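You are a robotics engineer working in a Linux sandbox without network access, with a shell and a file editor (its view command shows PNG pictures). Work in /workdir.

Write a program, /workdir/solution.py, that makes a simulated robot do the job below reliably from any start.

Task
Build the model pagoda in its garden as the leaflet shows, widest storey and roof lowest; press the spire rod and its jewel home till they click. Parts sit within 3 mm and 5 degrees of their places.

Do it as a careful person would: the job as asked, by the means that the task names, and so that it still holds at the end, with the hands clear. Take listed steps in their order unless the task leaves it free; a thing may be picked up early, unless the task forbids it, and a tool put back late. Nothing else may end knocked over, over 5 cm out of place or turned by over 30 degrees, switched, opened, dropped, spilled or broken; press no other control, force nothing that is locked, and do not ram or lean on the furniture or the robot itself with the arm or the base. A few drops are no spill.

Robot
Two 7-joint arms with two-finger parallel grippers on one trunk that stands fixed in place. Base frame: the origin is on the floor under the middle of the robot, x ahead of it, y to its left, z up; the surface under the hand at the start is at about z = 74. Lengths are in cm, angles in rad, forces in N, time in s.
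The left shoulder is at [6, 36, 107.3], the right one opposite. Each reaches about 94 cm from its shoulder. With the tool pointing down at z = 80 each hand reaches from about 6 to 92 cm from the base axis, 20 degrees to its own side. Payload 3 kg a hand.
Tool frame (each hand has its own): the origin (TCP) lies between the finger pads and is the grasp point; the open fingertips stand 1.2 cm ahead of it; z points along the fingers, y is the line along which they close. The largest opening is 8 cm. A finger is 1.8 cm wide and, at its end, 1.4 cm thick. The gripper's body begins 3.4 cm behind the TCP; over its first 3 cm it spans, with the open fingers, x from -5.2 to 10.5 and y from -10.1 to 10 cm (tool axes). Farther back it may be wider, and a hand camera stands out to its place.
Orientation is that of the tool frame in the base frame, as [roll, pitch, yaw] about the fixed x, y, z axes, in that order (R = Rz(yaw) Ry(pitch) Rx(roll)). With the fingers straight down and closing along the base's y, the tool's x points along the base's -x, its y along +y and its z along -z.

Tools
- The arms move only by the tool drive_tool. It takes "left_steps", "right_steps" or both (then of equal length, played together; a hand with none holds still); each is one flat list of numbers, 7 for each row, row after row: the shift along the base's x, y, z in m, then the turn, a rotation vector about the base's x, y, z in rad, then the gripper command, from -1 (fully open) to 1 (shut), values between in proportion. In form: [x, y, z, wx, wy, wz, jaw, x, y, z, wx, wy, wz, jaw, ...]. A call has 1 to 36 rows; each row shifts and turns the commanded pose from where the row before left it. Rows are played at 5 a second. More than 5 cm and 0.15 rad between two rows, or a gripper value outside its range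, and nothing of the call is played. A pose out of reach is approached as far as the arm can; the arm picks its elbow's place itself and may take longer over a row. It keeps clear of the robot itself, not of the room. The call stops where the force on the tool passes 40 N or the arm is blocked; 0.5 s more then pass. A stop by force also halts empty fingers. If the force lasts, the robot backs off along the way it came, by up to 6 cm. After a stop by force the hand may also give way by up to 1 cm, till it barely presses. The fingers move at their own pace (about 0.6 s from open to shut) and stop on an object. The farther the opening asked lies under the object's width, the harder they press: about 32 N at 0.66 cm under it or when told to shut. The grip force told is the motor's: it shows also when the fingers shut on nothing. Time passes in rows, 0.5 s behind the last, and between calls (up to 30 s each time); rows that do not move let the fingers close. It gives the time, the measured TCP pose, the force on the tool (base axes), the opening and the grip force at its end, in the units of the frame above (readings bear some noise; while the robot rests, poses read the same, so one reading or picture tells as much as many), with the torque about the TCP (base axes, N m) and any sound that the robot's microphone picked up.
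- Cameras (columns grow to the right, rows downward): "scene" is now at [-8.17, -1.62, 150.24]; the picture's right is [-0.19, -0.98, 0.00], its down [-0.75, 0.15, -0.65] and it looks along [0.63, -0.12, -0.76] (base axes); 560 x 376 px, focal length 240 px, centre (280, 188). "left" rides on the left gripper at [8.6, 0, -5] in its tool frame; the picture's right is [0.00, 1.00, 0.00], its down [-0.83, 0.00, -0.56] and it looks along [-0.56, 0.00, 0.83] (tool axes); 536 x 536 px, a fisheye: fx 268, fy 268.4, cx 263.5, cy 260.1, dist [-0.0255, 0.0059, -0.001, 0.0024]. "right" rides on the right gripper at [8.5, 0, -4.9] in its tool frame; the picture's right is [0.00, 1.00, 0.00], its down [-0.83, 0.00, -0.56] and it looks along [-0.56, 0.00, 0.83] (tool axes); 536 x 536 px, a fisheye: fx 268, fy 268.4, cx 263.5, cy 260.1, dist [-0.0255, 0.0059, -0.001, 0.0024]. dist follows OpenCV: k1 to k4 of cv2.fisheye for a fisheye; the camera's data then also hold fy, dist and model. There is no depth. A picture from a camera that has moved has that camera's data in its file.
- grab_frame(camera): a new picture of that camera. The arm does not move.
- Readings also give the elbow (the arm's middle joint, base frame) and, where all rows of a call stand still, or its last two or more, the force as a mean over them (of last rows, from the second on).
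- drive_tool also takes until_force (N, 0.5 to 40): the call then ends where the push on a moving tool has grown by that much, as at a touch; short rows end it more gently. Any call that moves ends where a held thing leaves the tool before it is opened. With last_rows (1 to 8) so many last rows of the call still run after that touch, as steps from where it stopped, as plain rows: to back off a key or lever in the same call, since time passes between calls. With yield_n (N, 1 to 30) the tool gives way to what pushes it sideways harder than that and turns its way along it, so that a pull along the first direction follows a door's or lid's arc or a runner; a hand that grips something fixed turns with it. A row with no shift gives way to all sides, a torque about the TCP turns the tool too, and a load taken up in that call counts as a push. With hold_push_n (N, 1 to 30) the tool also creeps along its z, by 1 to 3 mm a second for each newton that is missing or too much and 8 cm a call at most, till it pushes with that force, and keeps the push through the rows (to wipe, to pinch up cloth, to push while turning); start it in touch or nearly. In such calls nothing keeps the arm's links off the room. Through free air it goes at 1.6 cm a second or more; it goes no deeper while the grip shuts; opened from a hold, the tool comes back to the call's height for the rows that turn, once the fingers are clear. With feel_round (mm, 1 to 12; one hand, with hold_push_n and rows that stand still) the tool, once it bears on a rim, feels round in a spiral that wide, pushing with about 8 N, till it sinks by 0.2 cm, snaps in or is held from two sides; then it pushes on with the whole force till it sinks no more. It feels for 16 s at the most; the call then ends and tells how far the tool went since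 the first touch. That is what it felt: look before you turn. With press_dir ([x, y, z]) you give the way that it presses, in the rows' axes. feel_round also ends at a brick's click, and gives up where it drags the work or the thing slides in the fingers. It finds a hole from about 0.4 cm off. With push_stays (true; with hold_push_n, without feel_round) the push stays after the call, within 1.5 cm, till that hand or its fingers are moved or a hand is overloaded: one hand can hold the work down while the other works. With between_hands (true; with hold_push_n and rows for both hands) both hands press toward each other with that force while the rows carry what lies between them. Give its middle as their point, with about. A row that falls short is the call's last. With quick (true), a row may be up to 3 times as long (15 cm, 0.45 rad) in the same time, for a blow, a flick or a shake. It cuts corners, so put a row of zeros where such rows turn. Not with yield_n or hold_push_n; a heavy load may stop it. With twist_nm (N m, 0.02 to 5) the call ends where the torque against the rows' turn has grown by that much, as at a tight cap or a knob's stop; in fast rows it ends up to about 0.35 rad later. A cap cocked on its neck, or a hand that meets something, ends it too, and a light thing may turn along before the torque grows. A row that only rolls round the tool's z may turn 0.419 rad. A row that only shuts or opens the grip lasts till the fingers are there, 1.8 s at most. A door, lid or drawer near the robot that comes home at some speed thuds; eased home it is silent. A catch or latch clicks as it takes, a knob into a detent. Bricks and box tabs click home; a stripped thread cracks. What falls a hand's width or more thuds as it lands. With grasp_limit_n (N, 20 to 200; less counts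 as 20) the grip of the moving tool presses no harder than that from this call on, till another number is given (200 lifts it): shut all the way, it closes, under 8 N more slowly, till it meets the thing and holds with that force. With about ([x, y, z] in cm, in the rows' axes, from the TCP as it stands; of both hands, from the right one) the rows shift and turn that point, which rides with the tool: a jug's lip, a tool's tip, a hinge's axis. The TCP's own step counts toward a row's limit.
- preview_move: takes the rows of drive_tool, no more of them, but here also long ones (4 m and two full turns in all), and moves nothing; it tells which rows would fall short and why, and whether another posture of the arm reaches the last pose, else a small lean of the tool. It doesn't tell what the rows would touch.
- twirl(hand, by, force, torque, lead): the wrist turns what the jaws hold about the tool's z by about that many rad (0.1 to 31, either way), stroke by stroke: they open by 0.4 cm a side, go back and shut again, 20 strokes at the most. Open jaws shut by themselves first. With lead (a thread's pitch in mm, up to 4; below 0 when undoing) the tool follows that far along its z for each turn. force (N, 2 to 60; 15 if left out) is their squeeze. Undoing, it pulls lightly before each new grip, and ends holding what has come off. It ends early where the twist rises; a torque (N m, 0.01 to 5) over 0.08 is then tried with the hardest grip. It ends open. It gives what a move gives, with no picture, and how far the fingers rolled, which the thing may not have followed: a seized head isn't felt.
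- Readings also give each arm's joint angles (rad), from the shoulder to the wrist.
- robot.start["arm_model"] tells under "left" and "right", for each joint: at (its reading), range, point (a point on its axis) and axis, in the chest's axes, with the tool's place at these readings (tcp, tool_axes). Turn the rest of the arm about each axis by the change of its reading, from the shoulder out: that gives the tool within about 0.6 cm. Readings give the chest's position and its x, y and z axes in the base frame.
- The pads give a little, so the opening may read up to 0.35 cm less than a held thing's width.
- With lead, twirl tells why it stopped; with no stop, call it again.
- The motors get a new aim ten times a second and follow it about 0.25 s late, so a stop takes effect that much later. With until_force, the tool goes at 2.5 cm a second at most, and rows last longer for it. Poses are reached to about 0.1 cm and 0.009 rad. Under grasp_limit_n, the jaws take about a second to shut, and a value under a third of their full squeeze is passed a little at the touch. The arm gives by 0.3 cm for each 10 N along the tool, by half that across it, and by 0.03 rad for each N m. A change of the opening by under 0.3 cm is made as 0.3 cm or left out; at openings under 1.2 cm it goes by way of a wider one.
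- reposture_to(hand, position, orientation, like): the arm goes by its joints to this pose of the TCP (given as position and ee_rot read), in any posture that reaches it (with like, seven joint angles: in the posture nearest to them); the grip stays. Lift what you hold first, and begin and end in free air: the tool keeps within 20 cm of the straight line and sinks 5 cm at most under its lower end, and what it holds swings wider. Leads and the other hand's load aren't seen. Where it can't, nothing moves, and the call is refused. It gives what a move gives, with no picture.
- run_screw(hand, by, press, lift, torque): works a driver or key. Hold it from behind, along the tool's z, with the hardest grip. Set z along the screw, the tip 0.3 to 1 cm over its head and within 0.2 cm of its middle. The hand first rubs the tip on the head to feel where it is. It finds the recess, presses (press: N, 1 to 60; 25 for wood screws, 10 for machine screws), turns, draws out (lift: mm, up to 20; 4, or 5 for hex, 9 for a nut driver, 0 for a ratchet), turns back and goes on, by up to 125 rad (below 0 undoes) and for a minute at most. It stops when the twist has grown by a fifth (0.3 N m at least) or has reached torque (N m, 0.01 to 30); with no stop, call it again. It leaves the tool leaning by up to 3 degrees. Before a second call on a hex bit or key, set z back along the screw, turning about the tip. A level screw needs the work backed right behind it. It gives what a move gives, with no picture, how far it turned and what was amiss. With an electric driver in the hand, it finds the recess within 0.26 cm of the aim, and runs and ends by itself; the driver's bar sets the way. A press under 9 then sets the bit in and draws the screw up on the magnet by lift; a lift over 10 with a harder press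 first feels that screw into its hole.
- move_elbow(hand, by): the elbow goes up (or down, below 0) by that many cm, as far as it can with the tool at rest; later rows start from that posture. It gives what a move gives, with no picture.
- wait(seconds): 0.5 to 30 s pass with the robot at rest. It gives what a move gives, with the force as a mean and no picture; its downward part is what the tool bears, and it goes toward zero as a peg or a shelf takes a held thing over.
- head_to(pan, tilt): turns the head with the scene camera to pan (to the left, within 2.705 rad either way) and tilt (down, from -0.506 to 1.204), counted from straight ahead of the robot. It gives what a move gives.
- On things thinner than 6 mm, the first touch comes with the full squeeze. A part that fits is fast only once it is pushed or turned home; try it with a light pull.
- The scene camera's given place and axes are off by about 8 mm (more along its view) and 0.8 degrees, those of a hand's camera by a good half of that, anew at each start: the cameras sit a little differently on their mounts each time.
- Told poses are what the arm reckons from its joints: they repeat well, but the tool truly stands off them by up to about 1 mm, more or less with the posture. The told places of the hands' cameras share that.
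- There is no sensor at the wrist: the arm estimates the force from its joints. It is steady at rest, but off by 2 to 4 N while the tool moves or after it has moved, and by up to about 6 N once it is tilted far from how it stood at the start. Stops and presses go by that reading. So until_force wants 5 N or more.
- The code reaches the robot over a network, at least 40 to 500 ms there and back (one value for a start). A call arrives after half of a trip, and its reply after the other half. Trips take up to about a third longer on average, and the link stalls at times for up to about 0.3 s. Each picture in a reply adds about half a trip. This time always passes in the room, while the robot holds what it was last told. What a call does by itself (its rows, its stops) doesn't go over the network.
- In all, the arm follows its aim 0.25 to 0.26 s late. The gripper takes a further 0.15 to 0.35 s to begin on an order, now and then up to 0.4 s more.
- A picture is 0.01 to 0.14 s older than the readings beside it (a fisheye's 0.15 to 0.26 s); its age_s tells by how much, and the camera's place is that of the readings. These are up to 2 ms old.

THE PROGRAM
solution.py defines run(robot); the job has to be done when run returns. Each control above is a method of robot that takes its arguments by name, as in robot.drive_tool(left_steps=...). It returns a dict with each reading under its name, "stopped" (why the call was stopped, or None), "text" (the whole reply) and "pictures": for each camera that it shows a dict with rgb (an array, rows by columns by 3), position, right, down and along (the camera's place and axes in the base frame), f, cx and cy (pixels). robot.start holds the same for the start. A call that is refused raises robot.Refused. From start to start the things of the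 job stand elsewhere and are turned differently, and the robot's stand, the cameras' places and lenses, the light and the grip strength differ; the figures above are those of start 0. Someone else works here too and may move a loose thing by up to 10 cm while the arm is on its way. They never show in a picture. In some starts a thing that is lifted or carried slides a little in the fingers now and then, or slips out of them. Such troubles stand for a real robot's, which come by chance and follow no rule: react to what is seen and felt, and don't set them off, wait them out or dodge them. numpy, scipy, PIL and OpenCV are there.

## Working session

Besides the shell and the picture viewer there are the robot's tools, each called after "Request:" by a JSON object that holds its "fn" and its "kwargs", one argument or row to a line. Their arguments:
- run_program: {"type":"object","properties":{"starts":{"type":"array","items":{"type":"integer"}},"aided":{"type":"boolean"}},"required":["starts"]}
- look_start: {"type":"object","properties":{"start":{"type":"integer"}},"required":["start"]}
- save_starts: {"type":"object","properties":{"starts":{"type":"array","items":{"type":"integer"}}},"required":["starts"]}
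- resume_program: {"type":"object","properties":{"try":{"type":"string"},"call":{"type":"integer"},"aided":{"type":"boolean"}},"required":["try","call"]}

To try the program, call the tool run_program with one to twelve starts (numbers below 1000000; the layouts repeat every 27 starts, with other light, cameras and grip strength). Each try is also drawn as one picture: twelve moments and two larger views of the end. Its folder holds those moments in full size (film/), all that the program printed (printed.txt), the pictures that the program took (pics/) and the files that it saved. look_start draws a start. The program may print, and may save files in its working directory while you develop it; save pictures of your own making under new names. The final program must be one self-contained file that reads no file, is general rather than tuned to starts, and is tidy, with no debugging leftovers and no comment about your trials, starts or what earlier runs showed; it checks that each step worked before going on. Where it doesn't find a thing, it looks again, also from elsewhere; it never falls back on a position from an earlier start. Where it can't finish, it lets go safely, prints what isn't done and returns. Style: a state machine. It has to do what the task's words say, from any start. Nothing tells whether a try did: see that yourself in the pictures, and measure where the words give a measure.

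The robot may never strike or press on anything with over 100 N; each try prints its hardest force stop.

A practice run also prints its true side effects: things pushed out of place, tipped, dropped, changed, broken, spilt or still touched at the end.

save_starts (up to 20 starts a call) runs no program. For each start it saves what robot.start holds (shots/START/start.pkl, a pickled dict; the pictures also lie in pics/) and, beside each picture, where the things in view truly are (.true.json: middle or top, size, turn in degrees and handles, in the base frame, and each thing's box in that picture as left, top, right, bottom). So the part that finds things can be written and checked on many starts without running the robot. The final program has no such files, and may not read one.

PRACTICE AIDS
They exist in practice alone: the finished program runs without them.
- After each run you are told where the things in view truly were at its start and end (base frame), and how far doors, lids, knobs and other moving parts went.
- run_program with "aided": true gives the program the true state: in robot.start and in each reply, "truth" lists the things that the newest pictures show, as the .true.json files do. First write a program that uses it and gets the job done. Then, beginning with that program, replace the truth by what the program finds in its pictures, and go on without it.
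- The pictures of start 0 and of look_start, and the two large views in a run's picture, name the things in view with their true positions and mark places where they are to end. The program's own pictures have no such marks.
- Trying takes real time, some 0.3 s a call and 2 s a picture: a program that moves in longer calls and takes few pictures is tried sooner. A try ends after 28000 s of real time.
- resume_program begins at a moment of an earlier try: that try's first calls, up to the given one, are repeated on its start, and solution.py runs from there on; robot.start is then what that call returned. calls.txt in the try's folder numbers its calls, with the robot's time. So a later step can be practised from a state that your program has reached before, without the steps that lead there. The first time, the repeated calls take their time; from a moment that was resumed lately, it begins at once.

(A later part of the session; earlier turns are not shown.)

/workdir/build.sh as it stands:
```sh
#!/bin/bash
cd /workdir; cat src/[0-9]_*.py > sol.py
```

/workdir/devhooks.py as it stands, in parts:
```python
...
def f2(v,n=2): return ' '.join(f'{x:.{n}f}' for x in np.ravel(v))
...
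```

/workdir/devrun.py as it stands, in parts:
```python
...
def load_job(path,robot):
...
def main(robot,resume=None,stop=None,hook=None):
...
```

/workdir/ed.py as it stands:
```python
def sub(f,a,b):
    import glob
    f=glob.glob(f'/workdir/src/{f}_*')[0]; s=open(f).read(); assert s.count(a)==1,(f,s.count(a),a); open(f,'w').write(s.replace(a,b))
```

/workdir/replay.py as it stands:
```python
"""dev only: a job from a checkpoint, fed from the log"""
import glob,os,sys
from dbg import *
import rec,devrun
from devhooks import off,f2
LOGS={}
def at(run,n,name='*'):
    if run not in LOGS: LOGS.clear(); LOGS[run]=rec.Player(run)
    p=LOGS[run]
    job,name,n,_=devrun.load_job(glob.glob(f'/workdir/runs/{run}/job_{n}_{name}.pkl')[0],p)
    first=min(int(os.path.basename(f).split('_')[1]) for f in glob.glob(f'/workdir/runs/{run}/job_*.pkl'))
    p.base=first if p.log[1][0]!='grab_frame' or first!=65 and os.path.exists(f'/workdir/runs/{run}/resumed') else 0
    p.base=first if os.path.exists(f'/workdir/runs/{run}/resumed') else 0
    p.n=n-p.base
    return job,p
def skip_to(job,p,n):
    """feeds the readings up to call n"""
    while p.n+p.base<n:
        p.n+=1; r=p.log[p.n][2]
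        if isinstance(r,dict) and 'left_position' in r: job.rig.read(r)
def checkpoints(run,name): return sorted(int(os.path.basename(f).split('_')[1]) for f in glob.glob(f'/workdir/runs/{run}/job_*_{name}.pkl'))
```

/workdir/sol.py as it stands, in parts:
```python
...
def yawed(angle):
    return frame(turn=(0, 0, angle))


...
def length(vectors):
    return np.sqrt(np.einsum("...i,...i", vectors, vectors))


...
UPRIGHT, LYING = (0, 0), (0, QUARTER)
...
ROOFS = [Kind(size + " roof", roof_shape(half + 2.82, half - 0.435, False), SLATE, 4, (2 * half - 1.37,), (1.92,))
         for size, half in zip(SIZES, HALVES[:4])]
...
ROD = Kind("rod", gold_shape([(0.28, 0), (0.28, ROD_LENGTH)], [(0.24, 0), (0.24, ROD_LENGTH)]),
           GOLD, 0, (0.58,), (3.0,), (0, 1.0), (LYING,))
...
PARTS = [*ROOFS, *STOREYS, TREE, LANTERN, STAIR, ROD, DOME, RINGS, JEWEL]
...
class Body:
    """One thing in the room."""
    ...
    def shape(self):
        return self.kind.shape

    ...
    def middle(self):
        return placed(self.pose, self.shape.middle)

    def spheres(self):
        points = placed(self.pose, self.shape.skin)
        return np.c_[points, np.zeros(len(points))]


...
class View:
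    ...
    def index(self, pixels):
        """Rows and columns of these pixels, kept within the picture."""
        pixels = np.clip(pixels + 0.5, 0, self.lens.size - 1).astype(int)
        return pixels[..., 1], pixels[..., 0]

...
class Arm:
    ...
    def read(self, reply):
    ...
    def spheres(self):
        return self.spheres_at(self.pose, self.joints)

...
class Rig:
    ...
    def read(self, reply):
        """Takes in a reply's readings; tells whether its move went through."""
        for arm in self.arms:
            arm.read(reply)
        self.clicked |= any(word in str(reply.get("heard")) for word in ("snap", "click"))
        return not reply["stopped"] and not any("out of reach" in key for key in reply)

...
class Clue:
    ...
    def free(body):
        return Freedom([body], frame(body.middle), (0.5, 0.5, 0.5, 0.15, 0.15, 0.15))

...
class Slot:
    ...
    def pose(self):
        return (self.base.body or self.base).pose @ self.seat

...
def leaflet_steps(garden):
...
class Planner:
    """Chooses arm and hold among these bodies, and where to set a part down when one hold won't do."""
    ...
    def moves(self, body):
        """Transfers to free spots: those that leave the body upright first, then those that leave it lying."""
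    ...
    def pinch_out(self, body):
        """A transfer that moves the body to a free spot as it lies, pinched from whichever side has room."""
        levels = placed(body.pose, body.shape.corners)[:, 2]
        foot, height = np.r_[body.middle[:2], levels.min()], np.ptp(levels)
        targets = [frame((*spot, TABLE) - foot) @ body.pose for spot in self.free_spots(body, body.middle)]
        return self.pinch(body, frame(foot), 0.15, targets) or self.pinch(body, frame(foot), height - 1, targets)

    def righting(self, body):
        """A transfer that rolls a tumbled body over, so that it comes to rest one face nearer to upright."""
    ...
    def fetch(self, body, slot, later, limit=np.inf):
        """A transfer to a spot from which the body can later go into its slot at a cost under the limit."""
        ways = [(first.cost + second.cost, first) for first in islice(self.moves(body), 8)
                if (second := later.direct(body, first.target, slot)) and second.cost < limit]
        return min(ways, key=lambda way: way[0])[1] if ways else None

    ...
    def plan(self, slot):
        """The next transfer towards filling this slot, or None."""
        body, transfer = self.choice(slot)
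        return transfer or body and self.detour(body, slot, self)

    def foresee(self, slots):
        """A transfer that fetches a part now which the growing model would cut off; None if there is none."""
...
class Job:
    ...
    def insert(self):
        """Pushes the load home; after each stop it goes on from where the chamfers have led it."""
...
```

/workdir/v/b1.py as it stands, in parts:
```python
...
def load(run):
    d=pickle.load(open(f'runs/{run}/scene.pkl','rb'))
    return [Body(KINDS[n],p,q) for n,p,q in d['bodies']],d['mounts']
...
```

View /workdir/v/a.png

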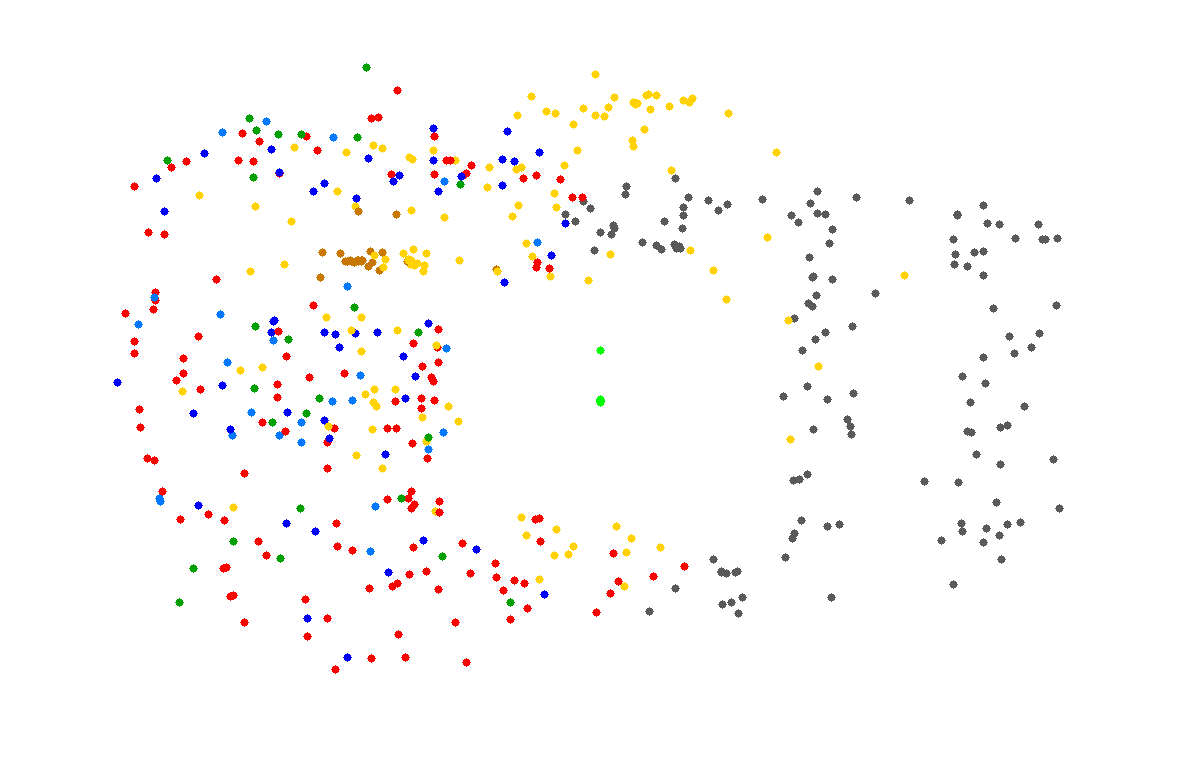

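```bash
cd /workdir && export PYTHONPATH=$PYTHONPATH:. && cat > v/g5.py <<'E'
import sys,pickle,time,devrun
from sol import *
from devhooks import f2
L=pickle.load(open('v/layouts.pkl','rb')); keys=sorted(L)
import replay
def scene(seed):
    rng=np.random.default_rng(seed); run,bs=L[keys[seed%len(keys)]]
    job=devrun.load_job(f'runs/{run}/job_{replay.checkpoints(run,"approach")[0]}_approach.pkl',None)[0]
    bodies=[Body(devrun.KINDS[n],p,0.7) for n,p in bs]; bodies[0].built=True
    small=[b for b in bodies if b.kind in PARTS and b.kind not in ROOFS and b.kind is not ROD]
    spots=[b.middle[:2] for b in small]; fixed=[b for b in bodies if b not in small]
    for b in bodies:
        if b.kind in ROOFS: b.pose=b.pose@yawed(rng.uniform(0,2))
    for _ in range(300):
        done=list(fixed)
        for b,i in zip(small,rng.permutation(len(small))):
            b.pose=b.kind.rest(UPRIGHT,*(spots[i]+rng.normal(0,0.7,2)),rng.uniform(0,6.3))
            if min(length(o.spheres()[::4,None,:2]-b.spheres()[::9,:2]).min() for o in done if length(o.middle-b.middle)<40)<1.2: break
            done.append(b)
        else: break
    return job.rig.arms,bodies
def play(seed):
    arms,bodies=scene(seed); slots=leaflet_steps(bodies[0]); out=[]
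    for step in range(40):
        rest=[s for s in slots if not s.body]
        if not rest: return 'ok',out,arms,bodies
        pl=Planner(arms,bodies); t=not rest[-1].foreseen and pl.foresee(rest) or pl.plan(rest[0])
        if not t: return 'STUCK '+rest[0].kind.name+' '+str([f2(b.middle,0) for b in bodies if b.kind is rest[0].kind and not b.built]),out,arms,bodies
        if not t.slot or t.cost>4: out.append(f'{"" if t.slot else "via "}{t.body.kind.name} {t.cost:.1f}')
        t.body.pose=t.target
        if t.slot: t.body.built=True; t.slot.body=t.body; t.body.pose=t.slot.pose
    return 'LOOP',out,arms,bodies
if __name__=='__main__':
  for seed in range(*map(int,sys.argv[1:])):
    t0=time.time(); r,out,*_=play(seed); print(seed,r,round(time.time()-t0),out,flush=True)
E
(timeout 560 python3 v/g5.py 0 100 2 > v/g5a.txt 2>&1 & timeout 560 python3 v/g5.py 1 100 2 > v/g5b.txt 2>&1; wait); cat v/g5a.txt v/g5b.txt | wc -l; cat v/g5a.txt v/g5b.txt | grep -v " ok " | cut -c1-250
```

```text
53
Traceback (most recent call last):
  File "/workdir/v/g5.py", line 35, in <module>
    t0=time.time(); r,out,*_=play(seed); print(seed,r,round(time.time()-t0),out,flush=True)
                             ~~~~^^^^^^
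  File "/workdir/v/g5.py", line 27, in play
    pl=Planner(arms,bodies); t=not rest[-1].foreseen and pl.foresee(rest) or pl.plan(rest[0])
                                                         ~~~~~~~~~~^^^^^^
  File "/workdir/sol.py", line 1677, in foresee
    body, transfer = later.choice(slot)
                     ~~~~~~~~~~~~^^^^^^
  File "/workdir/sol.py", line 1662, in choice
    return min(((body, self.direct(body, body.pose, slot)) for body in bodies),
  File "/workdir/sol.py", line 1662, in <genexpr>
    return min(((body, self.direct(body, body.pose, slot)) for body in bodies),
                       ~~~~~~~~~~~^^^^^^^^^^^^^^^^^^^^^^^
  File "/workdir/sol.py", line 1589, in direct
    return self.transfer(body, self.picks(body, pose), slot.target, slot)
                               ~~~~~~~~~~^^^^^^^^^^^^
  File "/workdir/sol.py", line 1570, in picks
    return [Reach(arm, kind or body.kind, pose, self.spheres(body, arm), True, True) for arm in self.arms]
                                                ~~~~~~~~~~~~^^^^^^^^^^^
  File "/workdir/sol.py", line 1567, in spheres
    + [other.parked for other in self.arms if arm and other is not arm])
       ^^^^^^^^^^^^
AttributeError: 'Arm' object has no attribute 'parked'. Did you mean: 'asked'?
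Traceback (most recent call last):
  File "/workdir/v/g5.py", line 35, in <module>
    t0=time.time(); r,out,*_=play(seed); print(seed,r,round(time.time()-t0),out,flush=True)
                             ~~~~^^^^^^
  File "/workdir/v/g5.py", line 27, in play
    pl=Planner(arms,bodies); t=not rest[-1].foreseen and pl.foresee(rest) or pl.plan(rest[0])
                                                         ~~~~~~~~~~^^^^^^
  File "/workdir/sol.py", line 1677, in foresee
    body, transfer = later.choice(slot)
                     ~~~~~~~~~~~~^^^^^^
  File "/workdir/sol.py", line 1662, in choice
    return min(((body, self.direct(body, body.pose, slot)) for body in bodies),
  File "/workdir/sol.py", line 1662, in <genexpr>
    return min(((body, self.direct(body, body.pose, slot)) for body in bodies),
                       ~~~~~~~~~~~^^^^^^^^^^^^^^^^^^^^^^^
  File "/workdir/sol.py", line 1589, in direct
    return self.transfer(body, self.picks(body, pose), slot.target, slot)
                               ~~~~~~~~~~^^^^^^^^^^^^
  File "/workdir/sol.py", line 1570, in picks
    return [Reach(arm, kind or body.kind, pose, self.spheres(body, arm), True, True) for arm in self.arms]
                                                ~~~~~~~~~~~~^^^^^^^^^^^
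  File "/workdir/sol.py", line 1567, in spheres
    + [other.parked for other in self.arms if arm and other is not arm])
       ^^^^^^^^^^^^
AttributeError: 'Arm' object has no attribute 'parked'. Did you mean: 'asked'?
```

```bash
cd /workdir && export PYTHONPATH=$PYTHONPATH:. && sed -i "s|    job=devrun.load_job(f'runs/{run}.*|    job=devrun.load_job('runs/030_start50/job_77_choose.pkl',None)[0]|" v/g5.py && (timeout 560 python3 v/g5.py 0 100 2 > v/g5a.txt 2>&1 & timeout 560 python3 v/g5.py 1 100 2 > v/g5b.txt 2>&1; wait); cat v/g5a.txt v/g5b.txt | wc -l; cat v/g5a.txt v/g5b.txt | grep -v " ok " | cut -c1-250; head -8 v/g5a.txt | cut -c1-200
```

```text
33
8 STUCK widest storey ['71 29 75'] 55 ['via lantern 0.0', 'via wide storey 0.2', 'via middling storey 0.2', 'via tree 0.4', 'via narrow storey 5.1', 'via narrow storey 0.2']
11 STUCK stair ['74 7 75'] 95 ['via tree 0.2', 'via wide storey 2.6', 'via lantern 0.0', 'via dome 1.9', 'via middling storey 1.7', 'via jewel 2.3', 'via narrow storey 2.9']
0 ok 24 []
2 ok 59 ['via jewel 1.8']
4 ok 30 []
6 ok 20 []
8 STUCK widest storey ['71 29 75'] 55 ['via lantern 0.0', 'via wide storey 0.2', 'via middling storey 0.2', 'via tree 0.4', 'via narrow storey 5.1', 'via narrow storey 0.2']
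10 ok 69 ['via dome 1.9', 'via jewel 2.2']
12 ok 23 ['dome 4.4']
14 ok 18 []
```

```bash
cd /workdir && export PYTHONPATH=$PYTHONPATH:. && python3 - <<'E'
s=open('v/g5.py').read()
a=s.index("    for _ in range(300):"); b=s.index("    return job.rig.arms,bodies")
s=s[:a]+'''    done=list(fixed); free=list(rng.permutation(len(small)))
    for b in sorted(small,key=lambda b:-length(b.shape.high[:2])):
        for k in range(2000):
            i=free[k%len(free)]
            b.pose=b.kind.rest(UPRIGHT,*(spots[i]+rng.normal(0,0.7+k/100,2)),rng.uniform(0,6.3))
            if min(length(o.spheres()[::4,None,:2]-b.spheres()[::9,:2]).min() for o in done if length(o.middle-b.middle)<60)>2: break
        done.append(b); free.remove(i)
'''+s[b:]
open('v/g5.py','w').write(s)
E
(nohup nice python3 v/g5.py 0 160 1 > v/g5a.txt 2>&1 &) ; cat > solution.py <<'E'
import sys; sys.path.insert(0,'/workdir')
import devrun
def run(robot): devrun.main(robot,resume='/workdir/runs/030_start50/job_77_choose.pkl',stop=lambda job,name: name=='choose' and job.slots[0].body)
E
```

```text
(no output)
```

Request:
{"fn": "resume_program", "kwargs": {
  "try": "030_start50",
  "call": 77
}}

```text
start 50: the program ran to its end; ended at 364 s after 84 calls; force stops 0; side effects: none; picture: runs/031_start50/film.png
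truly, at the start (base frame, cm): widest pagoda storey middle [69.4, 8.8, 75.1], turned 6.0 degrees; widest pagoda roof middle [56.8, -56.8, 75.4], turned 101.0 degrees; wide pagoda storey middle [61.9, -3.3, 75.1], turned 35.0 degrees; wide pagoda roof middle [69.2, -41.2, 75.4], turned -87.0 degrees; middling pagoda storey middle [68.7, 27.6, 75.1], turned -155.0 degrees; middling pagoda roof middle [42.6, -32.7, 75.4], turned -164.0 degrees; narrow pagoda storey middle [86.4, -3.3, 75.1], turned 115.0 degrees; narrow pagoda roof middle [77.5, -58.8, 75.4], turned 7.0 degrees; narrowest pagoda storey middle [42.6, -0.8, 75.1], turned -12.0 degrees; narrowest pagoda roof middle [82.0, -27.5, 76.0], turned -102.0 degrees; model lantern middle [86.9, -10.8, 76.3], turned -34.0 degrees; model lantern middle [49.5, 20.3, 76.3], turned -140.0 degrees; model tree middle [83.9, 23.4, 78.1], turned 116.0 degrees; model stair middle [59.7, 7.0, 75.0], turned -31.0 degrees; spire dome middle [80.6, -15.5, 74.6], turned 130.0 degrees; ring stack middle [84.8, 5.4, 75.7], turned 141.0 degrees
truly, at the end (base frame, cm): widest pagoda storey middle [69.4, 8.8, 75.1], turned 6.0 degrees; widest pagoda roof middle [56.8, -56.8, 75.4], turned 101.0 degrees; wide pagoda storey middle [61.9, -3.3, 75.1], turned 35.0 degrees; wide pagoda roof middle [69.2, -41.2, 75.4], turned -87.0 degrees; middling pagoda storey middle [68.7, 27.6, 75.1], turned -155.0 degrees; middling pagoda roof middle [42.6, -32.7, 75.4], turned -164.0 degrees; narrow pagoda storey middle [37.4, 12.6, 75.1], turned -91.0 degrees; narrow pagoda roof middle [77.5, -58.8, 75.4], turned 7.0 degrees; narrowest pagoda storey middle [42.6, -0.8, 75.1], turned -12.0 degrees; narrowest pagoda roof middle [82.0, -27.5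, 76.0], turned -102.0 degrees; model lantern middle [45.7, -14.8, 76.3], turned 90.0 degrees; model lantern middle [49.5, 20.3, 76.3], turned -140.0 degrees; model tree middle [69.4, -11.6, 78.8], turned -180.0 degrees; model stair middle [59.7, 7.0, 75.0], turned -31.0 degrees; spire dome middle [55.4, -42.5, 74.6], turned 55.0 degrees; ring stack middle [85.0, 5.3, 75.7], turned 141.0 degrees
built 1 tries 100000000000000000 cpu 50 real 276
```

```bash
cd /workdir && cat runs/031_start50/trace.txt | cut -c1-190; cat v/g5a.txt | cut -c1-150
```

```text
[77] t152 cpu1 choose 
[77] t152 cpu6 approach === VIA narrow storey r c5.0 w5.7 t30/30 y0/180 at 86.6 -3.1 75.0
[81] t168 cpu7 grasp q0.76 at 86.70 -3.30 75.07
[84] t175 cpu7 lift 
[85] t177 cpu7 carry open 4.24 F30.9 spin0.00 yaw25
[88] t188 cpu7 set_down 
   [89] creep ok miss -0.03 -0.02 0.10 F -0.6 0.1 2.9 T -0.01 -0.24 0.10  
[92] t195 cpu8 choose 
[92] t195 cpu21 approach === VIA dome r c1.9 w2.1 t0/0 y75/-0 at 80.7 -15.4 74.6
[95] t216 cpu21 grasp q0.84 at 80.64 -15.39 74.60
[98] t223 cpu21 lift 
[99] t225 cpu21 carry open 1.98 F31.1 spin0.00 yaw-0
[101] t230 cpu21 set_down 
   [102] creep STOP miss -0.04 0.00 0.08 F 0.5 -1.0 0.4 T -0.02 0.06 0.01  
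[105] t236 cpu21 choose 
[105] t236 cpu30 approach === VIA jewel l c3.3 w2.5 t15/15 y-30/15 at 85.2 9.7 74.8
[110] t254 cpu30 grasp q0.67 at 85.00 9.40 74.78
   [112] creep STOP miss 0.08 -0.08 2.77 F 0.3 0.9 0.2 T -0.03 0.05 0.01  
[112] t258 cpu30 recover 
[115] t261 cpu31 choose 
[115] t261 cpu38 approach === VIA jewel l c4.1 w2.5 t15/15 y150/-165 at 85.0 9.4 74.8
[118] t277 cpu38 grasp q0.85 at 84.94 9.49 74.77
[121] t284 cpu38 lift 
[122] t286 cpu38 carry open 2.18 F30.9 spin0.00 yaw-102
[124] t291 cpu38 set_down 
   [125] creep STOP miss -0.02 0.05 0.16 F 1.1 0.1 0.5 T 0.14 0.09 0.20  
[128] t297 cpu39 choose 
[128] t297 cpu46 approach === tree l c0.1 w2.7 t0/0 y-33/30 at 83.9 23.3 78.1
[131] t312 cpu46 grasp q0.78 at 83.92 23.30 78.18
[134] t319 cpu46 lift 
[137] t322 cpu46 carry open 2.65 F17.6 spin0.69 yaw28
[139] t328 cpu46 watch 
[141] t335 cpu47 align observer az-60 rise22 d29 t34
   [143] joint 0.10 -0.08 2.10 / -0.3 0.3 -1.9 grip 0.03 0.08 0.06 / 0.6 -1.1 -5.3 q0.70 base q0.67 drift -0.00 0.00 -0.01 garden 64.97 -20.10 74.01
[146] t340 cpu48 align 
   [148] joint 0.00 0.05 1.23 / 0.4 -0.0 0.0 grip 0.03 0.13 0.05 / 0.7 -1.1 -5.3 q0.66 base q0.67 drift 0.00 0.00 0.02 garden 64.96 -20.11 74.03
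[148] t340 cpu49 insert 
   [153] creep STOP 0.02 -0.04 0.70 / -0.1 -0.0 0.0 F 0.0 0.7 0.6 T 0.11 0.11 -0.08  
   [154] creep ok 0.02 -0.03 -0.02 / -0.1 0.1 0.0 F -1.2 0.6 2.9 T 0.20 -0.01 0.00  
[154] t351 cpu49 release 
[157] t356 cpu49 verify 
[161] t364 cpu50 choose miss -0.03 0.03 0.03 0d ax -0.03 -0.03 q0.70
0 ok 28 ['via narrowest storey 2.5']
1 ok 20 []
2 ok 39 ['via narrowest storey 0.2']
3 ok 28 ['via wide storey 3.9', 'via narrowest storey 3.4']
4 ok 18 []
5 ok 27 ['via stair 2.9']
6 ok 22 []
7 ok 28 ['via stair 3.9']
8 ok 21 ['via middling storey 7.7']
9 ok 23 []
10 ok 21 []
11 ok 27 ['via stair 4.0']
12 ok 35 ['via stair 3.4']
13 ok 64 ['via dome 2.0']
14 ok 26 []
15 ok 24 ['via stair 2.8']
16 ok 34 []
```

```bash
cd /workdir && export PYTHONPATH=$PYTHONPATH:. && python3 - <<'E'
from ed import sub
sub(6,'''    def making_room(self, body):
        """A transfer that clears a neighbour out of the way of a body."""
        skin = body.spheres()[::5, None, :3]
        gaps = {other: length(other.spheres()[::3, :3] - skin).min() for other in self.bodies
                if other.kind in PARTS and other.kind is not ROD and not other.built and other is not body}
        for other in sorted((other for other in gaps if gaps[other] < 9), key=gaps.get):
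''','''    def neighbours(self, body):
        """The loose parts about a body that can be set aside, the nearest first."""
        skin = body.spheres()[::5, None, :3]
        gaps = {other: length(other.spheres()[::3, :3] - skin).min() for other in self.bodies
                if other.kind in PARTS and other.kind is not ROD and not other.built and other is not body}
        return sorted((other for other in gaps if gaps[other] < 9), key=gaps.get)

    def making_room(self, body):
        """A transfer that clears a neighbour out of the way of a body."""
        for other in self.neighbours(body):
''')
sub(6,'''        return self.fetch(body, slot, later) or self.righting(body) or self.pinch_out(body) or self.making_room(body)
''','''        """A transfer that helps on a body that can't go straight into its slot, or None."""
        if transfer := self.fetch(body, slot, later) or self.righting(body):
            return transfer
        neighbours = self.neighbours(body)
        cleared = Planner(self.arms, [other for other in self.bodies if other not in neighbours])
        if any(cleared.moves(body)):
            return self.making_room(body) or self.pinch_out(body)
        return self.pinch_out(body) or self.making_room(body)
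''')
E
./build.sh; cat > solution.py <<'E'
import sys; sys.path.insert(0,'/workdir')
import stress
def run(robot): stress.main(robot,p=0.35)
E
grep -vc " ok " v/g5a.txt; wc -l v/g5a.txt
```

```text
0
19 v/g5a.txt
```

Request:
{"fn": "run_program", "kwargs": {
  "starts": [0,1,2,3,4,5,6,7],
  "aided": true
}}

```text
start 0: the program ran to its end; ended at 1280 s after 546 calls; force stops 0; side effects: none; picture: runs/032_start0/film.png
truly, at the start (base frame, cm): widest pagoda storey middle [38.0, -6.1, 75.1], turned -60.0 degrees; widest pagoda roof middle [54.4, -52.7, 75.4], turned 132.0 degrees; wide pagoda storey middle [53.2, 12.2, 75.1], turned 80.0 degrees; wide pagoda roof middle [72.1, -36.2, 75.4], turned -94.0 degrees; middling pagoda storey middle [82.5, -1.4, 75.1], turned -162.0 degrees; middling pagoda roof middle [39.4, -27.3, 75.4], turned 137.0 degrees; narrow pagoda storey middle [43.1, 22.6, 75.1], turned 98.0 degrees; narrow pagoda roof middle [73.4, -50.4, 75.4], turned -96.0 degrees; narrowest pagoda storey middle [66.8, 17.1, 75.1], turned -120.0 degrees; narrowest pagoda roof middle [79.7, -13.4, 76.0], turned -82.0 degrees; model lantern middle [38.1, 14.2, 76.3], turned 138.0 degrees; model lantern middle [46.8, 13.4, 76.3], turned 79.0 degrees; model tree middle [88.1, 20.0, 78.1], turned 175.0 degrees; model stair middle [67.6, 31.2, 75.0], turned 125.0 degrees; spire dome middle [79.3, 19.4, 74.6], turned 86.0 degrees; ring stack middle [68.3, 8.8, 75.7], turned 55.0 degrees
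truly, at the end (base frame, cm): widest pagoda storey middle [62.4, -15.0, 77.7], turned -90.0 degrees; widest pagoda roof middle [61.0, -22.7, 77.8], turned 172.0 degrees; wide pagoda storey middle [53.2, 12.2, 75.1], turned 80.0 degrees; wide pagoda roof middle [72.1, -36.2, 75.4], turned -94.0 degrees; middling pagoda storey middle [82.5, -1.4, 75.1], turned -162.0 degrees; middling pagoda roof middle [39.4, -27.3, 75.4], turned 137.0 degrees; narrow pagoda storey middle [43.1, 22.6, 75.1], turned 98.0 degrees; narrow pagoda roof middle [73.4, -50.4, 75.4], turned -96.0 degrees; narrowest pagoda storey middle [66.8, 17.1, 75.1], turned -120.0 degrees; narrowest pagoda roof middle [79.7, -13.4, 76.0], turned -82.0 degrees; model lantern middle [54.6, -10.4, 77.1], turned -180.0 degrees; model lantern middle [54.5, -19.4, 77.1], turned 89.0 degrees; model tree middle [64.3, -6.6, 78.8], turned 0.0 degrees; model stair middle [56.9, -14.9, 75.6], turned -90.0 degrees; spire dome middle [79.3, 19.4, 74.6], turned 86.0 degrees; ring stack middle [68.3, 8.8, 75.7], turned 55.0 degrees
Not done: widest roof, wide storey, wide roof, middling storey, middling roof, narrow storey, narrow roof, narrowest storey, narrowest roof, rod, dome, ring stack, jewel
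built 5 tries 000009000000000000 cpu 117 real 1540

start 1: the program ran to its end; ended at 5532 s after 2717 calls; force stops 0; side effects: none; picture: runs/032_start1/film.png
truly, at the start (base frame, cm): widest pagoda storey middle [82.5, -1.6, 75.1], turned 122.0 degrees; widest pagoda roof middle [49.1, -61.0, 75.4], turned 95.0 degrees; wide pagoda storey middle [42.8, 2.3, 75.1], turned 86.0 degrees; wide pagoda roof middle [80.2, -40.6, 75.4], turned -78.0 degrees; middling pagoda storey middle [83.9, 26.4, 75.1], turned -153.0 degrees; middling pagoda roof middle [57.3, -40.1, 75.4], turned 130.0 degrees; narrow pagoda storey middle [43.2, 22.4, 75.1], turned -151.0 degrees; narrow pagoda roof middle [76.1, -60.7, 75.4], turned -113.0 degrees; narrowest pagoda storey middle [55.7, 12.3, 75.1], turned 3.0 degrees; narrowest pagoda roof middle [80.6, -17.5, 76.0], turned 55.0 degrees; model lantern middle [58.5, 25.7, 76.3], turned 95.0 degrees; model lantern middle [80.8, 13.6, 76.3], turned -179.0 degrees; model tree middle [66.7, 3.2, 78.1], turned -35.0 degrees; model stair middle [49.8, 29.0, 75.0], turned -38.0 degrees; spire dome middle [55.8, 2.4, 74.6], turned 68.0 degrees; ring stack middle [63.2, 18.8, 75.7], turned -100.0 degrees
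truly, at the end (base frame, cm): widest pagoda roof middle [62.5, -15.0, 79.5], turned 180.0 degrees; wide pagoda storey middle [62.5, -15.0, 81.0], turned 90.0 degrees; wide pagoda roof middle [62.5, -15.0, 82.8], turned 0.0 degrees; middling pagoda storey middle [62.5, -15.0, 84.3], turned -90.0 degrees; middling pagoda roof middle [62.6, -15.0, 86.1], turned -180.0 degrees; narrow pagoda storey middle [62.6, -15.1, 87.6], turned -90.0 degrees; narrow pagoda roof middle [62.6, -15.1, 89.4], turned -90.0 degrees; narrowest pagoda storey middle [62.6, -15.1, 90.9], turned 90.0 degrees; narrowest pagoda roof middle [47.2, -0.4, 77.7], turned 120.0 degrees; model lantern middle [54.6, -10.5, 77.1], turned 90.0 degrees; model lantern middle [54.6, -19.5, 77.1], turned 0.0 degrees; model tree middle [64.3, -6.6, 78.8], turned -90.0 degrees; model stair middle [57.0, -14.9, 75.6], turned -90.0 degrees; spire dome middle [26.8, -51.4, 75.1], turned -88.0 degrees; ring stack middle [62.4, -14.8, 92.6], turned -51.0 degrees; spire rod middle [50.5, 1.5, 75.7], turned 73.0 degrees
/workdir/devhooks.py:6: RuntimeWarning: invalid value encountered in arccos
  def tilt(t): return np.arccos(-t[2,2])/DEGREE
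Not done: ring stack, jewel
built 16 tries 013700000101000580 cpu 1261 real 7838

start 2: the program ran to its end; ended at 1464 s after 614 calls; force stops 0; side effects: none; picture: runs/032_start2/film.png
truly, at the start (base frame, cm): widest pagoda storey middle [45.7, 14.1, 75.1], turned -38.0 degrees; widest pagoda roof middle [47.8, -62.0, 75.4], turned 176.0 degrees; wide pagoda storey middle [39.2, -12.8, 75.1], turned -119.0 degrees; wide pagoda roof middle [56.7, -45.2, 75.4], turned -159.0 degrees; middling pagoda storey middle [70.7, 24.5, 75.1], turned -84.0 degrees; middling pagoda roof middle [41.3, -27.6, 75.4], turned 15.0 degrees; narrow pagoda storey middle [49.1, -1.2, 75.1], turned -94.0 degrees; narrow pagoda roof middle [66.3, -61.0, 75.4], turned 168.0 degrees; narrowest pagoda storey middle [57.2, 1.2, 75.1], turned -61.0 degrees; narrowest pagoda roof middle [79.7, -32.7, 76.0], turned 66.0 degrees; model lantern middle [80.2, 4.4, 76.3], turned -45.0 degrees; model lantern middle [85.0, 12.9, 76.3], turned 29.0 degrees; model tree middle [58.6, 9.4, 78.1], turned 29.0 degrees; model stair middle [65.1, -4.6, 75.0], turned -84.0 degrees; spire dome middle [59.3, -4.8, 74.6], turned -124.0 degrees; ring stack middle [60.8, 21.8, 75.7], turned 142.0 degrees
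truly, at the end (base frame, cm): widest pagoda roof middle [62.4, -19.9, 79.5], turned -90.0 degrees; wide pagoda storey middle [62.4, -17.4, 81.3], turned 90.0 degrees; wide pagoda roof middle [56.7, -45.2, 75.4], turned -159.0 degrees; middling pagoda storey middle [70.7, 24.5, 75.1], turned -84.0 degrees; middling pagoda roof middle [41.3, -27.6, 75.4], turned 15.0 degrees; narrow pagoda storey middle [48.9, -1.1, 75.1], turned -94.0 degrees; narrow pagoda roof middle [66.3, -61.0, 75.4], turned 168.0 degrees; narrowest pagoda storey middle [57.6, 1.2, 75.1], turned -61.0 degrees; narrowest pagoda roof middle [79.7, -32.7, 76.0], turned 66.0 degrees; model lantern middle [54.6, -15.5, 77.1], turned 90.0 degrees; model lantern middle [54.6, -24.5, 77.1], turned 90.0 degrees; model tree middle [64.3, -11.6, 78.8], turned 0.0 degrees; model stair middle [56.9, -20.0, 75.6], turned -90.0 degrees; spire dome middle [59.3, -4.8, 74.6], turned -124.0 degrees; ring stack middle [60.8, 21.8, 75.7], turned 142.0 degrees; spire rod middle [72.8, -2.3, 77.8], turned -92.0 degrees
Not done: wide storey, wide roof, middling storey, middling roof, narrow storey, narrow roof, narrowest storey, narrowest roof, rod, dome, ring stack, jewel
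built 6 tries 000011900000000000 cpu 379 real 2249

start 3: the program ran to its end; ended at 1354 s after 621 calls; force stops 0; side effects: none; picture: runs/032_start3/film.png
truly, at the start (base frame, cm): widest pagoda storey middle [36.5, -4.8, 75.1], turned -158.0 degrees; widest pagoda roof middle [59.2, -67.5, 75.4], turned 136.0 degrees; wide pagoda storey middle [41.0, -15.4, 75.1], turned -59.0 degrees; wide pagoda roof middle [78.6, -46.8, 75.4], turned 73.0 degrees; middling pagoda storey middle [65.9, 21.7, 75.1], turned 69.0 degrees; middling pagoda roof middle [39.7, -38.2, 75.4], turned -87.0 degrees; narrow pagoda storey middle [86.3, 4.5, 75.1], turned -110.0 degrees; narrow pagoda roof middle [74.4, -60.6, 75.4], turned -179.0 degrees; narrowest pagoda storey middle [82.5, -20.8, 75.1], turned 117.0 degrees; narrowest pagoda roof middle [77.7, -31.5, 76.0], turned -64.0 degrees; model lantern middle [84.2, -1.7, 76.3], turned -61.0 degrees; model lantern middle [80.8, -8.9, 76.3], turned 51.0 degrees; model tree middle [44.2, 7.1, 78.1], turned -23.0 degrees; model stair middle [56.5, 7.1, 75.0], turned -1.0 degrees; spire dome middle [53.0, -3.3, 74.6], turned 47.0 degrees; ring stack middle [44.7, -27.7, 75.7], turned 104.0 degrees
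truly, at the end (base frame, cm): widest pagoda roof middle [62.4, -25.0, 79.5], turned 90.0 degrees; wide pagoda storey middle [62.4, -25.0, 81.0], turned -90.0 degrees; wide pagoda roof middle [78.6, -46.8, 75.4], turned 73.0 degrees; middling pagoda storey middle [65.9, 21.7, 75.1], turned 69.0 degrees; middling pagoda roof middle [39.7, -38.2, 75.4], turned -87.0 degrees; narrow pagoda storey middle [86.3, 4.5, 75.1], turned -110.0 degrees; narrow pagoda roof middle [74.4, -60.6, 75.4], turned -179.0 degrees; narrowest pagoda storey middle [82.5, -20.8, 75.1], turned 117.0 degrees; narrowest pagoda roof middle [50.5, -62.5, 76.0], turned -90.0 degrees; model lantern middle [54.6, -29.5, 77.1], turned 90.0 degrees; model lantern middle [54.6, -20.5, 77.1], turned 90.0 degrees; model tree middle [64.3, -16.6, 78.8], turned 90.0 degrees; model stair middle [57.0, -24.9, 75.6], turned -90.0 degrees; spire dome middle [53.0, -3.3, 74.6], turned 47.0 degrees; ring stack middle [44.7, -27.7, 75.7], turned 104.0 degrees; spire rod middle [73.9, -6.0, 77.8], turned -90.0 degrees
Not done: wide storey, wide roof, middling storey, middling roof, narrow storey, narrow roof, narrowest storey, narrowest roof, rod, dome, ring stack, jewel
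built 6 tries 200011900000000000 cpu 281 real 2011

start 4: the program ran to its end; ended at 1696 s after 744 calls; force stops 0; side effects: none; picture: runs/032_start4/film.png
truly, at the start (base frame, cm): widest pagoda storey middle [39.0, -14.4, 75.1], turned -138.0 degrees; widest pagoda roof middle [51.6, -50.8, 75.4], turned -148.0 degrees; wide pagoda storey middle [66.4, 25.3, 75.1], turned 156.0 degrees; wide pagoda roof middle [80.7, -36.7, 75.4], turned 12.0 degrees; middling pagoda storey middle [82.7, 6.0, 75.1], turned -129.0 degrees; middling pagoda roof middle [60.3, -33.5, 75.4], turned -170.0 degrees; narrow pagoda storey middle [48.2, -8.9, 75.1], turned -175.0 degrees; narrow pagoda roof middle [75.9, -59.6, 75.4], turned 43.0 degrees; narrowest pagoda storey middle [65.3, 1.4, 75.1], turned 122.0 degrees; narrowest pagoda roof middle [74.9, -14.4, 76.0], turned -97.0 degrees; model lantern middle [54.6, 6.6, 76.3], turned 38.0 degrees; model lantern middle [66.8, 18.0, 76.3], turned -175.0 degrees; model tree middle [39.8, 27.0, 78.1], turned 126.0 degrees; model stair middle [57.7, 15.0, 75.0], turned -25.0 degrees; spire dome middle [84.0, -0.5, 74.6], turned 58.0 degrees; ring stack middle [83.0, -22.0, 75.7], turned -88.0 degrees
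truly, at the end (base frame, cm): widest pagoda storey middle [39.0, -14.4, 75.1], turned -138.0 degrees; widest pagoda roof middle [51.6, -50.8, 75.4], turned -148.0 degrees; wide pagoda storey middle [66.4, 25.3, 75.1], turned 156.0 degrees; wide pagoda roof middle [80.7, -36.7, 75.4], turned 12.0 degrees; middling pagoda storey middle [82.7, 6.0, 75.1], turned -129.0 degrees; middling pagoda roof middle [60.3, -33.5, 75.4], turned -170.0 degrees; narrow pagoda storey middle [48.2, -8.9, 75.1], turned -175.0 degrees; narrow pagoda roof middle [75.9, -59.6, 75.4], turned 43.0 degrees; narrowest pagoda storey middle [65.3, 1.4, 75.1], turned 122.0 degrees; narrowest pagoda roof middle [74.9, -14.4, 76.0], turned -97.0 degrees; model lantern middle [54.6, -14.0, 76.7], turned 0.0 degrees; model lantern middle [54.7, -10.5, 77.1], turned -90.0 degrees; model tree middle [64.4, -6.6, 78.8], turned -1.0 degrees; model stair middle [57.0, -15.0, 75.6], turned -90.0 degrees; spire dome middle [84.0, -0.5, 74.6], turned 58.0 degrees; ring stack middle [83.0, -22.0, 75.7], turned -88.0 degrees
Not done: lantern, widest storey, widest roof, wide storey, wide roof, middling storey, middling roof, narrow storey, narrow roof, narrowest storey, narrowest roof, rod, dome, ring stack, jewel
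built 3 tries 113800000000000000 cpu 615 real 2751

start 5: the program ran to its end; ended at 1207 s after 588 calls; force stops 0; side effects: none; picture: runs/032_start5/film.png
truly, at the start (base frame, cm): widest pagoda storey middle [49.8, 1.1, 75.1], turned 89.0 degrees; widest pagoda roof middle [46.1, -49.2, 75.4], turned 170.0 degrees; wide pagoda storey middle [59.9, 1.6, 75.1], turned 15.0 degrees; wide pagoda roof middle [61.5, -35.9, 75.4], turned 3.0 degrees; middling pagoda storey middle [41.1, 8.0, 75.1], turned 93.0 degrees; middling pagoda roof middle [44.2, -26.5, 75.4], turned -90.0 degrees; narrow pagoda storey middle [58.9, 31.1, 75.1], turned 82.0 degrees; narrow pagoda roof middle [76.2, -50.4, 75.4], turned -146.0 degrees; narrowest pagoda storey middle [48.0, -8.6, 75.1], turned 167.0 degrees; narrowest pagoda roof middle [78.5, -11.4, 76.0], turned -88.0 degrees; model lantern middle [87.2, 1.8, 76.3], turned 2.0 degrees; model lantern middle [67.6, 2.3, 76.3], turned -128.0 degrees; model tree middle [82.2, 19.8, 78.1], turned -24.0 degrees; model stair middle [55.7, 14.7, 75.0], turned -141.0 degrees; spire dome middle [60.5, 8.4, 74.6], turned 112.0 degrees; ring stack middle [49.1, 21.7, 75.7], turned -170.0 degrees
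truly, at the end (base frame, cm): widest pagoda storey middle [62.4, -15.0, 77.7], turned 90.0 degrees; widest pagoda roof middle [46.1, -49.2, 75.4], turned 170.0 degrees; wide pagoda storey middle [59.9, 1.6, 75.1], turned 15.0 degrees; wide pagoda roof middle [61.5, -35.9, 75.4], turned 3.0 degrees; middling pagoda storey middle [41.1, 8.0, 75.1], turned 93.0 degrees; middling pagoda roof middle [44.2, -26.5, 75.4], turned -90.0 degrees; narrow pagoda storey middle [58.9, 31.1, 75.1], turned 82.0 degrees; narrow pagoda roof middle [76.2, -50.4, 75.4], turned -146.0 degrees; narrowest pagoda storey middle [48.0, -8.6, 75.1], turned 167.0 degrees; narrowest pagoda roof middle [74.7, -17.2, 76.0], turned -87.0 degrees; model lantern middle [54.6, -19.5, 77.1], turned 89.0 degrees; model lantern middle [54.7, -10.5, 77.1], turned -180.0 degrees; model tree middle [64.4, -6.6, 78.8], turned -1.0 degrees; model stair middle [57.0, -15.0, 75.6], turned -90.0 degrees; spire dome middle [60.5, 8.4, 74.6], turned 112.0 degrees; ring stack middle [49.1, 21.7, 75.7], turned -170.0 degrees
Not done: widest storey, widest roof, wide storey, wide roof, middling storey, middling roof, narrow storey, narrow roof, narrowest storey, narrowest roof, rod, dome, ring stack, jewel
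built 4 tries 100190000000000000 cpu 206 real 1643

start 6: the program ran to its end; ended at 1610 s after 786 calls; force stops 1, the hardest at 40 N; side effects: none; picture: runs/032_start6/film.png
truly, at the start (base frame, cm): widest pagoda storey middle [57.0, 1.5, 75.1], turned 34.0 degrees; widest pagoda roof middle [46.4, -64.9, 75.4], turned 90.0 degrees; wide pagoda storey middle [45.6, -11.0, 75.1], turned -36.0 degrees; wide pagoda roof middle [66.8, -47.6, 75.4], turned -85.0 degrees; middling pagoda storey middle [34.3, -5.5, 75.1], turned -128.0 degrees; middling pagoda roof middle [38.7, -38.9, 75.4], turned 68.0 degrees; narrow pagoda storey middle [50.9, 18.8, 75.1], turned -5.0 degrees; narrow pagoda roof middle [66.6, -69.0, 75.4], turned -79.0 degrees; narrowest pagoda storey middle [83.4, -11.8, 75.1], turned 78.0 degrees; narrowest pagoda roof middle [75.1, -33.1, 76.0], turned -88.0 degrees; model lantern middle [64.2, -5.1, 76.3], turned -141.0 degrees; model lantern middle [68.0, 7.6, 76.3], turned -176.0 degrees; model tree middle [86.9, 7.2, 78.1], turned -75.0 degrees; model stair middle [56.7, -9.0, 75.0], turned 23.0 degrees; spire dome middle [46.2, -27.9, 74.6], turned 178.0 degrees; ring stack middle [44.5, -20.4, 75.7], turned -1.0 degrees
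truly, at the end (base frame, cm): widest pagoda storey middle [62.4, -24.9, 77.7], turned 90.0 degrees; widest pagoda roof middle [62.4, -24.9, 79.5], turned -90.0 degrees; wide pagoda storey middle [62.4, -24.9, 81.0], turned 90.0 degrees; wide pagoda roof middle [62.3, -24.9, 82.8], turned 0.0 degrees; middling pagoda storey middle [34.3, -5.5, 75.1], turned -128.0 degrees; middling pagoda roof middle [38.7, -38.9, 75.4], turned 68.0 degrees; narrow pagoda storey middle [50.9, 18.8, 75.1], turned -5.0 degrees; narrow pagoda roof middle [66.6, -69.0, 75.4], turned -79.0 degrees; narrowest pagoda storey middle [83.4, -11.8, 75.1], turned 78.0 degrees; narrowest pagoda roof middle [75.1, -33.1, 76.0], turned -88.0 degrees; model lantern middle [54.5, -29.4, 77.1], turned 180.0 degrees; model lantern middle [54.6, -20.4, 77.1], turned 180.0 degrees; model tree middle [64.4, -16.6, 78.8], turned 180.0 degrees; model stair middle [57.0, -24.9, 75.6], turned -91.0 degrees; spire dome middle [46.2, -27.9, 74.6], turned 178.0 degrees; ring stack middle [44.5, -20.4, 75.7], turned -1.0 degrees
Not done: wide roof, middling storey, middling roof, narrow storey, narrow roof, narrowest storey, narrowest roof, rod, dome, ring stack, jewel
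built 7 tries 021100190000000000 cpu 346 real 2382

start 7: the program ran to its end; ended at 1595 s after 843 calls; force stops 0; side effects: none; picture: runs/032_start7/film.png
truly, at the start (base frame, cm): widest pagoda storey middle [55.7, 3.8, 75.1], turned -162.0 degrees; widest pagoda roof middle [53.9, -60.3, 75.4], turned 113.0 degrees; wide pagoda storey middle [80.2, -12.2, 75.1], turned -78.0 degrees; wide pagoda roof middle [77.0, -38.3, 75.4], turned 91.0 degrees; middling pagoda storey middle [72.1, 23.5, 75.1], turned 175.0 degrees; middling pagoda roof middle [60.0, -37.7, 75.4], turned 75.0 degrees; narrow pagoda storey middle [45.5, 11.4, 75.1], turned 138.0 degrees; narrow pagoda roof middle [76.0, -56.5, 75.4], turned -22.0 degrees; narrowest pagoda storey middle [65.8, 4.1, 75.1], turned -10.0 degrees; narrowest pagoda roof middle [80.3, -23.7, 76.0], turned -43.0 degrees; model lantern middle [34.3, 10.3, 76.3], turned -112.0 degrees; model lantern middle [61.5, 22.9, 76.3], turned 25.0 degrees; model tree middle [60.2, 13.2, 78.1], turned 125.0 degrees; model stair middle [71.4, 10.3, 75.0], turned -73.0 degrees; spire dome middle [49.0, 1.5, 74.6], turned 125.0 degrees; ring stack middle [80.6, 25.2, 75.7], turned -50.0 degrees
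truly, at the end (base frame, cm): widest pagoda roof middle [62.4, -15.0, 79.5], turned 90.0 degrees; wide pagoda storey middle [62.4, -15.0, 81.0], turned -90.0 degrees; wide pagoda roof middle [62.4, -15.0, 82.8], turned 179.0 degrees; middling pagoda storey middle [62.4, -15.0, 84.3], turned 179.0 degrees; middling pagoda roof middle [62.5, -15.0, 86.1], turned 88.0 degrees; narrow pagoda storey middle [62.4, -15.0, 87.6], turned -92.0 degrees; narrow pagoda roof middle [62.4, -15.0, 89.4], turned -1.0 degrees; narrowest pagoda storey middle [62.4, -15.0, 90.9], turned -1.0 degrees; narrowest pagoda roof middle [62.4, -15.0, 93.3], turned 179.0 degrees; model lantern middle [54.6, -19.5, 77.1], turned 179.0 degrees; model lantern middle [54.6, -10.5, 77.1], turned 0.0 degrees; model tree middle [64.3, -6.6, 78.8], turned 90.0 degrees; model stair middle [57.0, -15.0, 75.6], turned -90.0 degrees; spire dome middle [62.4, -14.9, 95.9], turned -103.0 degrees; ring stack middle [62.4, -15.0, 98.2], turned 156.0 degrees; spire rod middle [62.4, -15.0, 97.7], turned -71.0 degrees
built 18 tries 000000101010110010 cpu 281 real 2606
```

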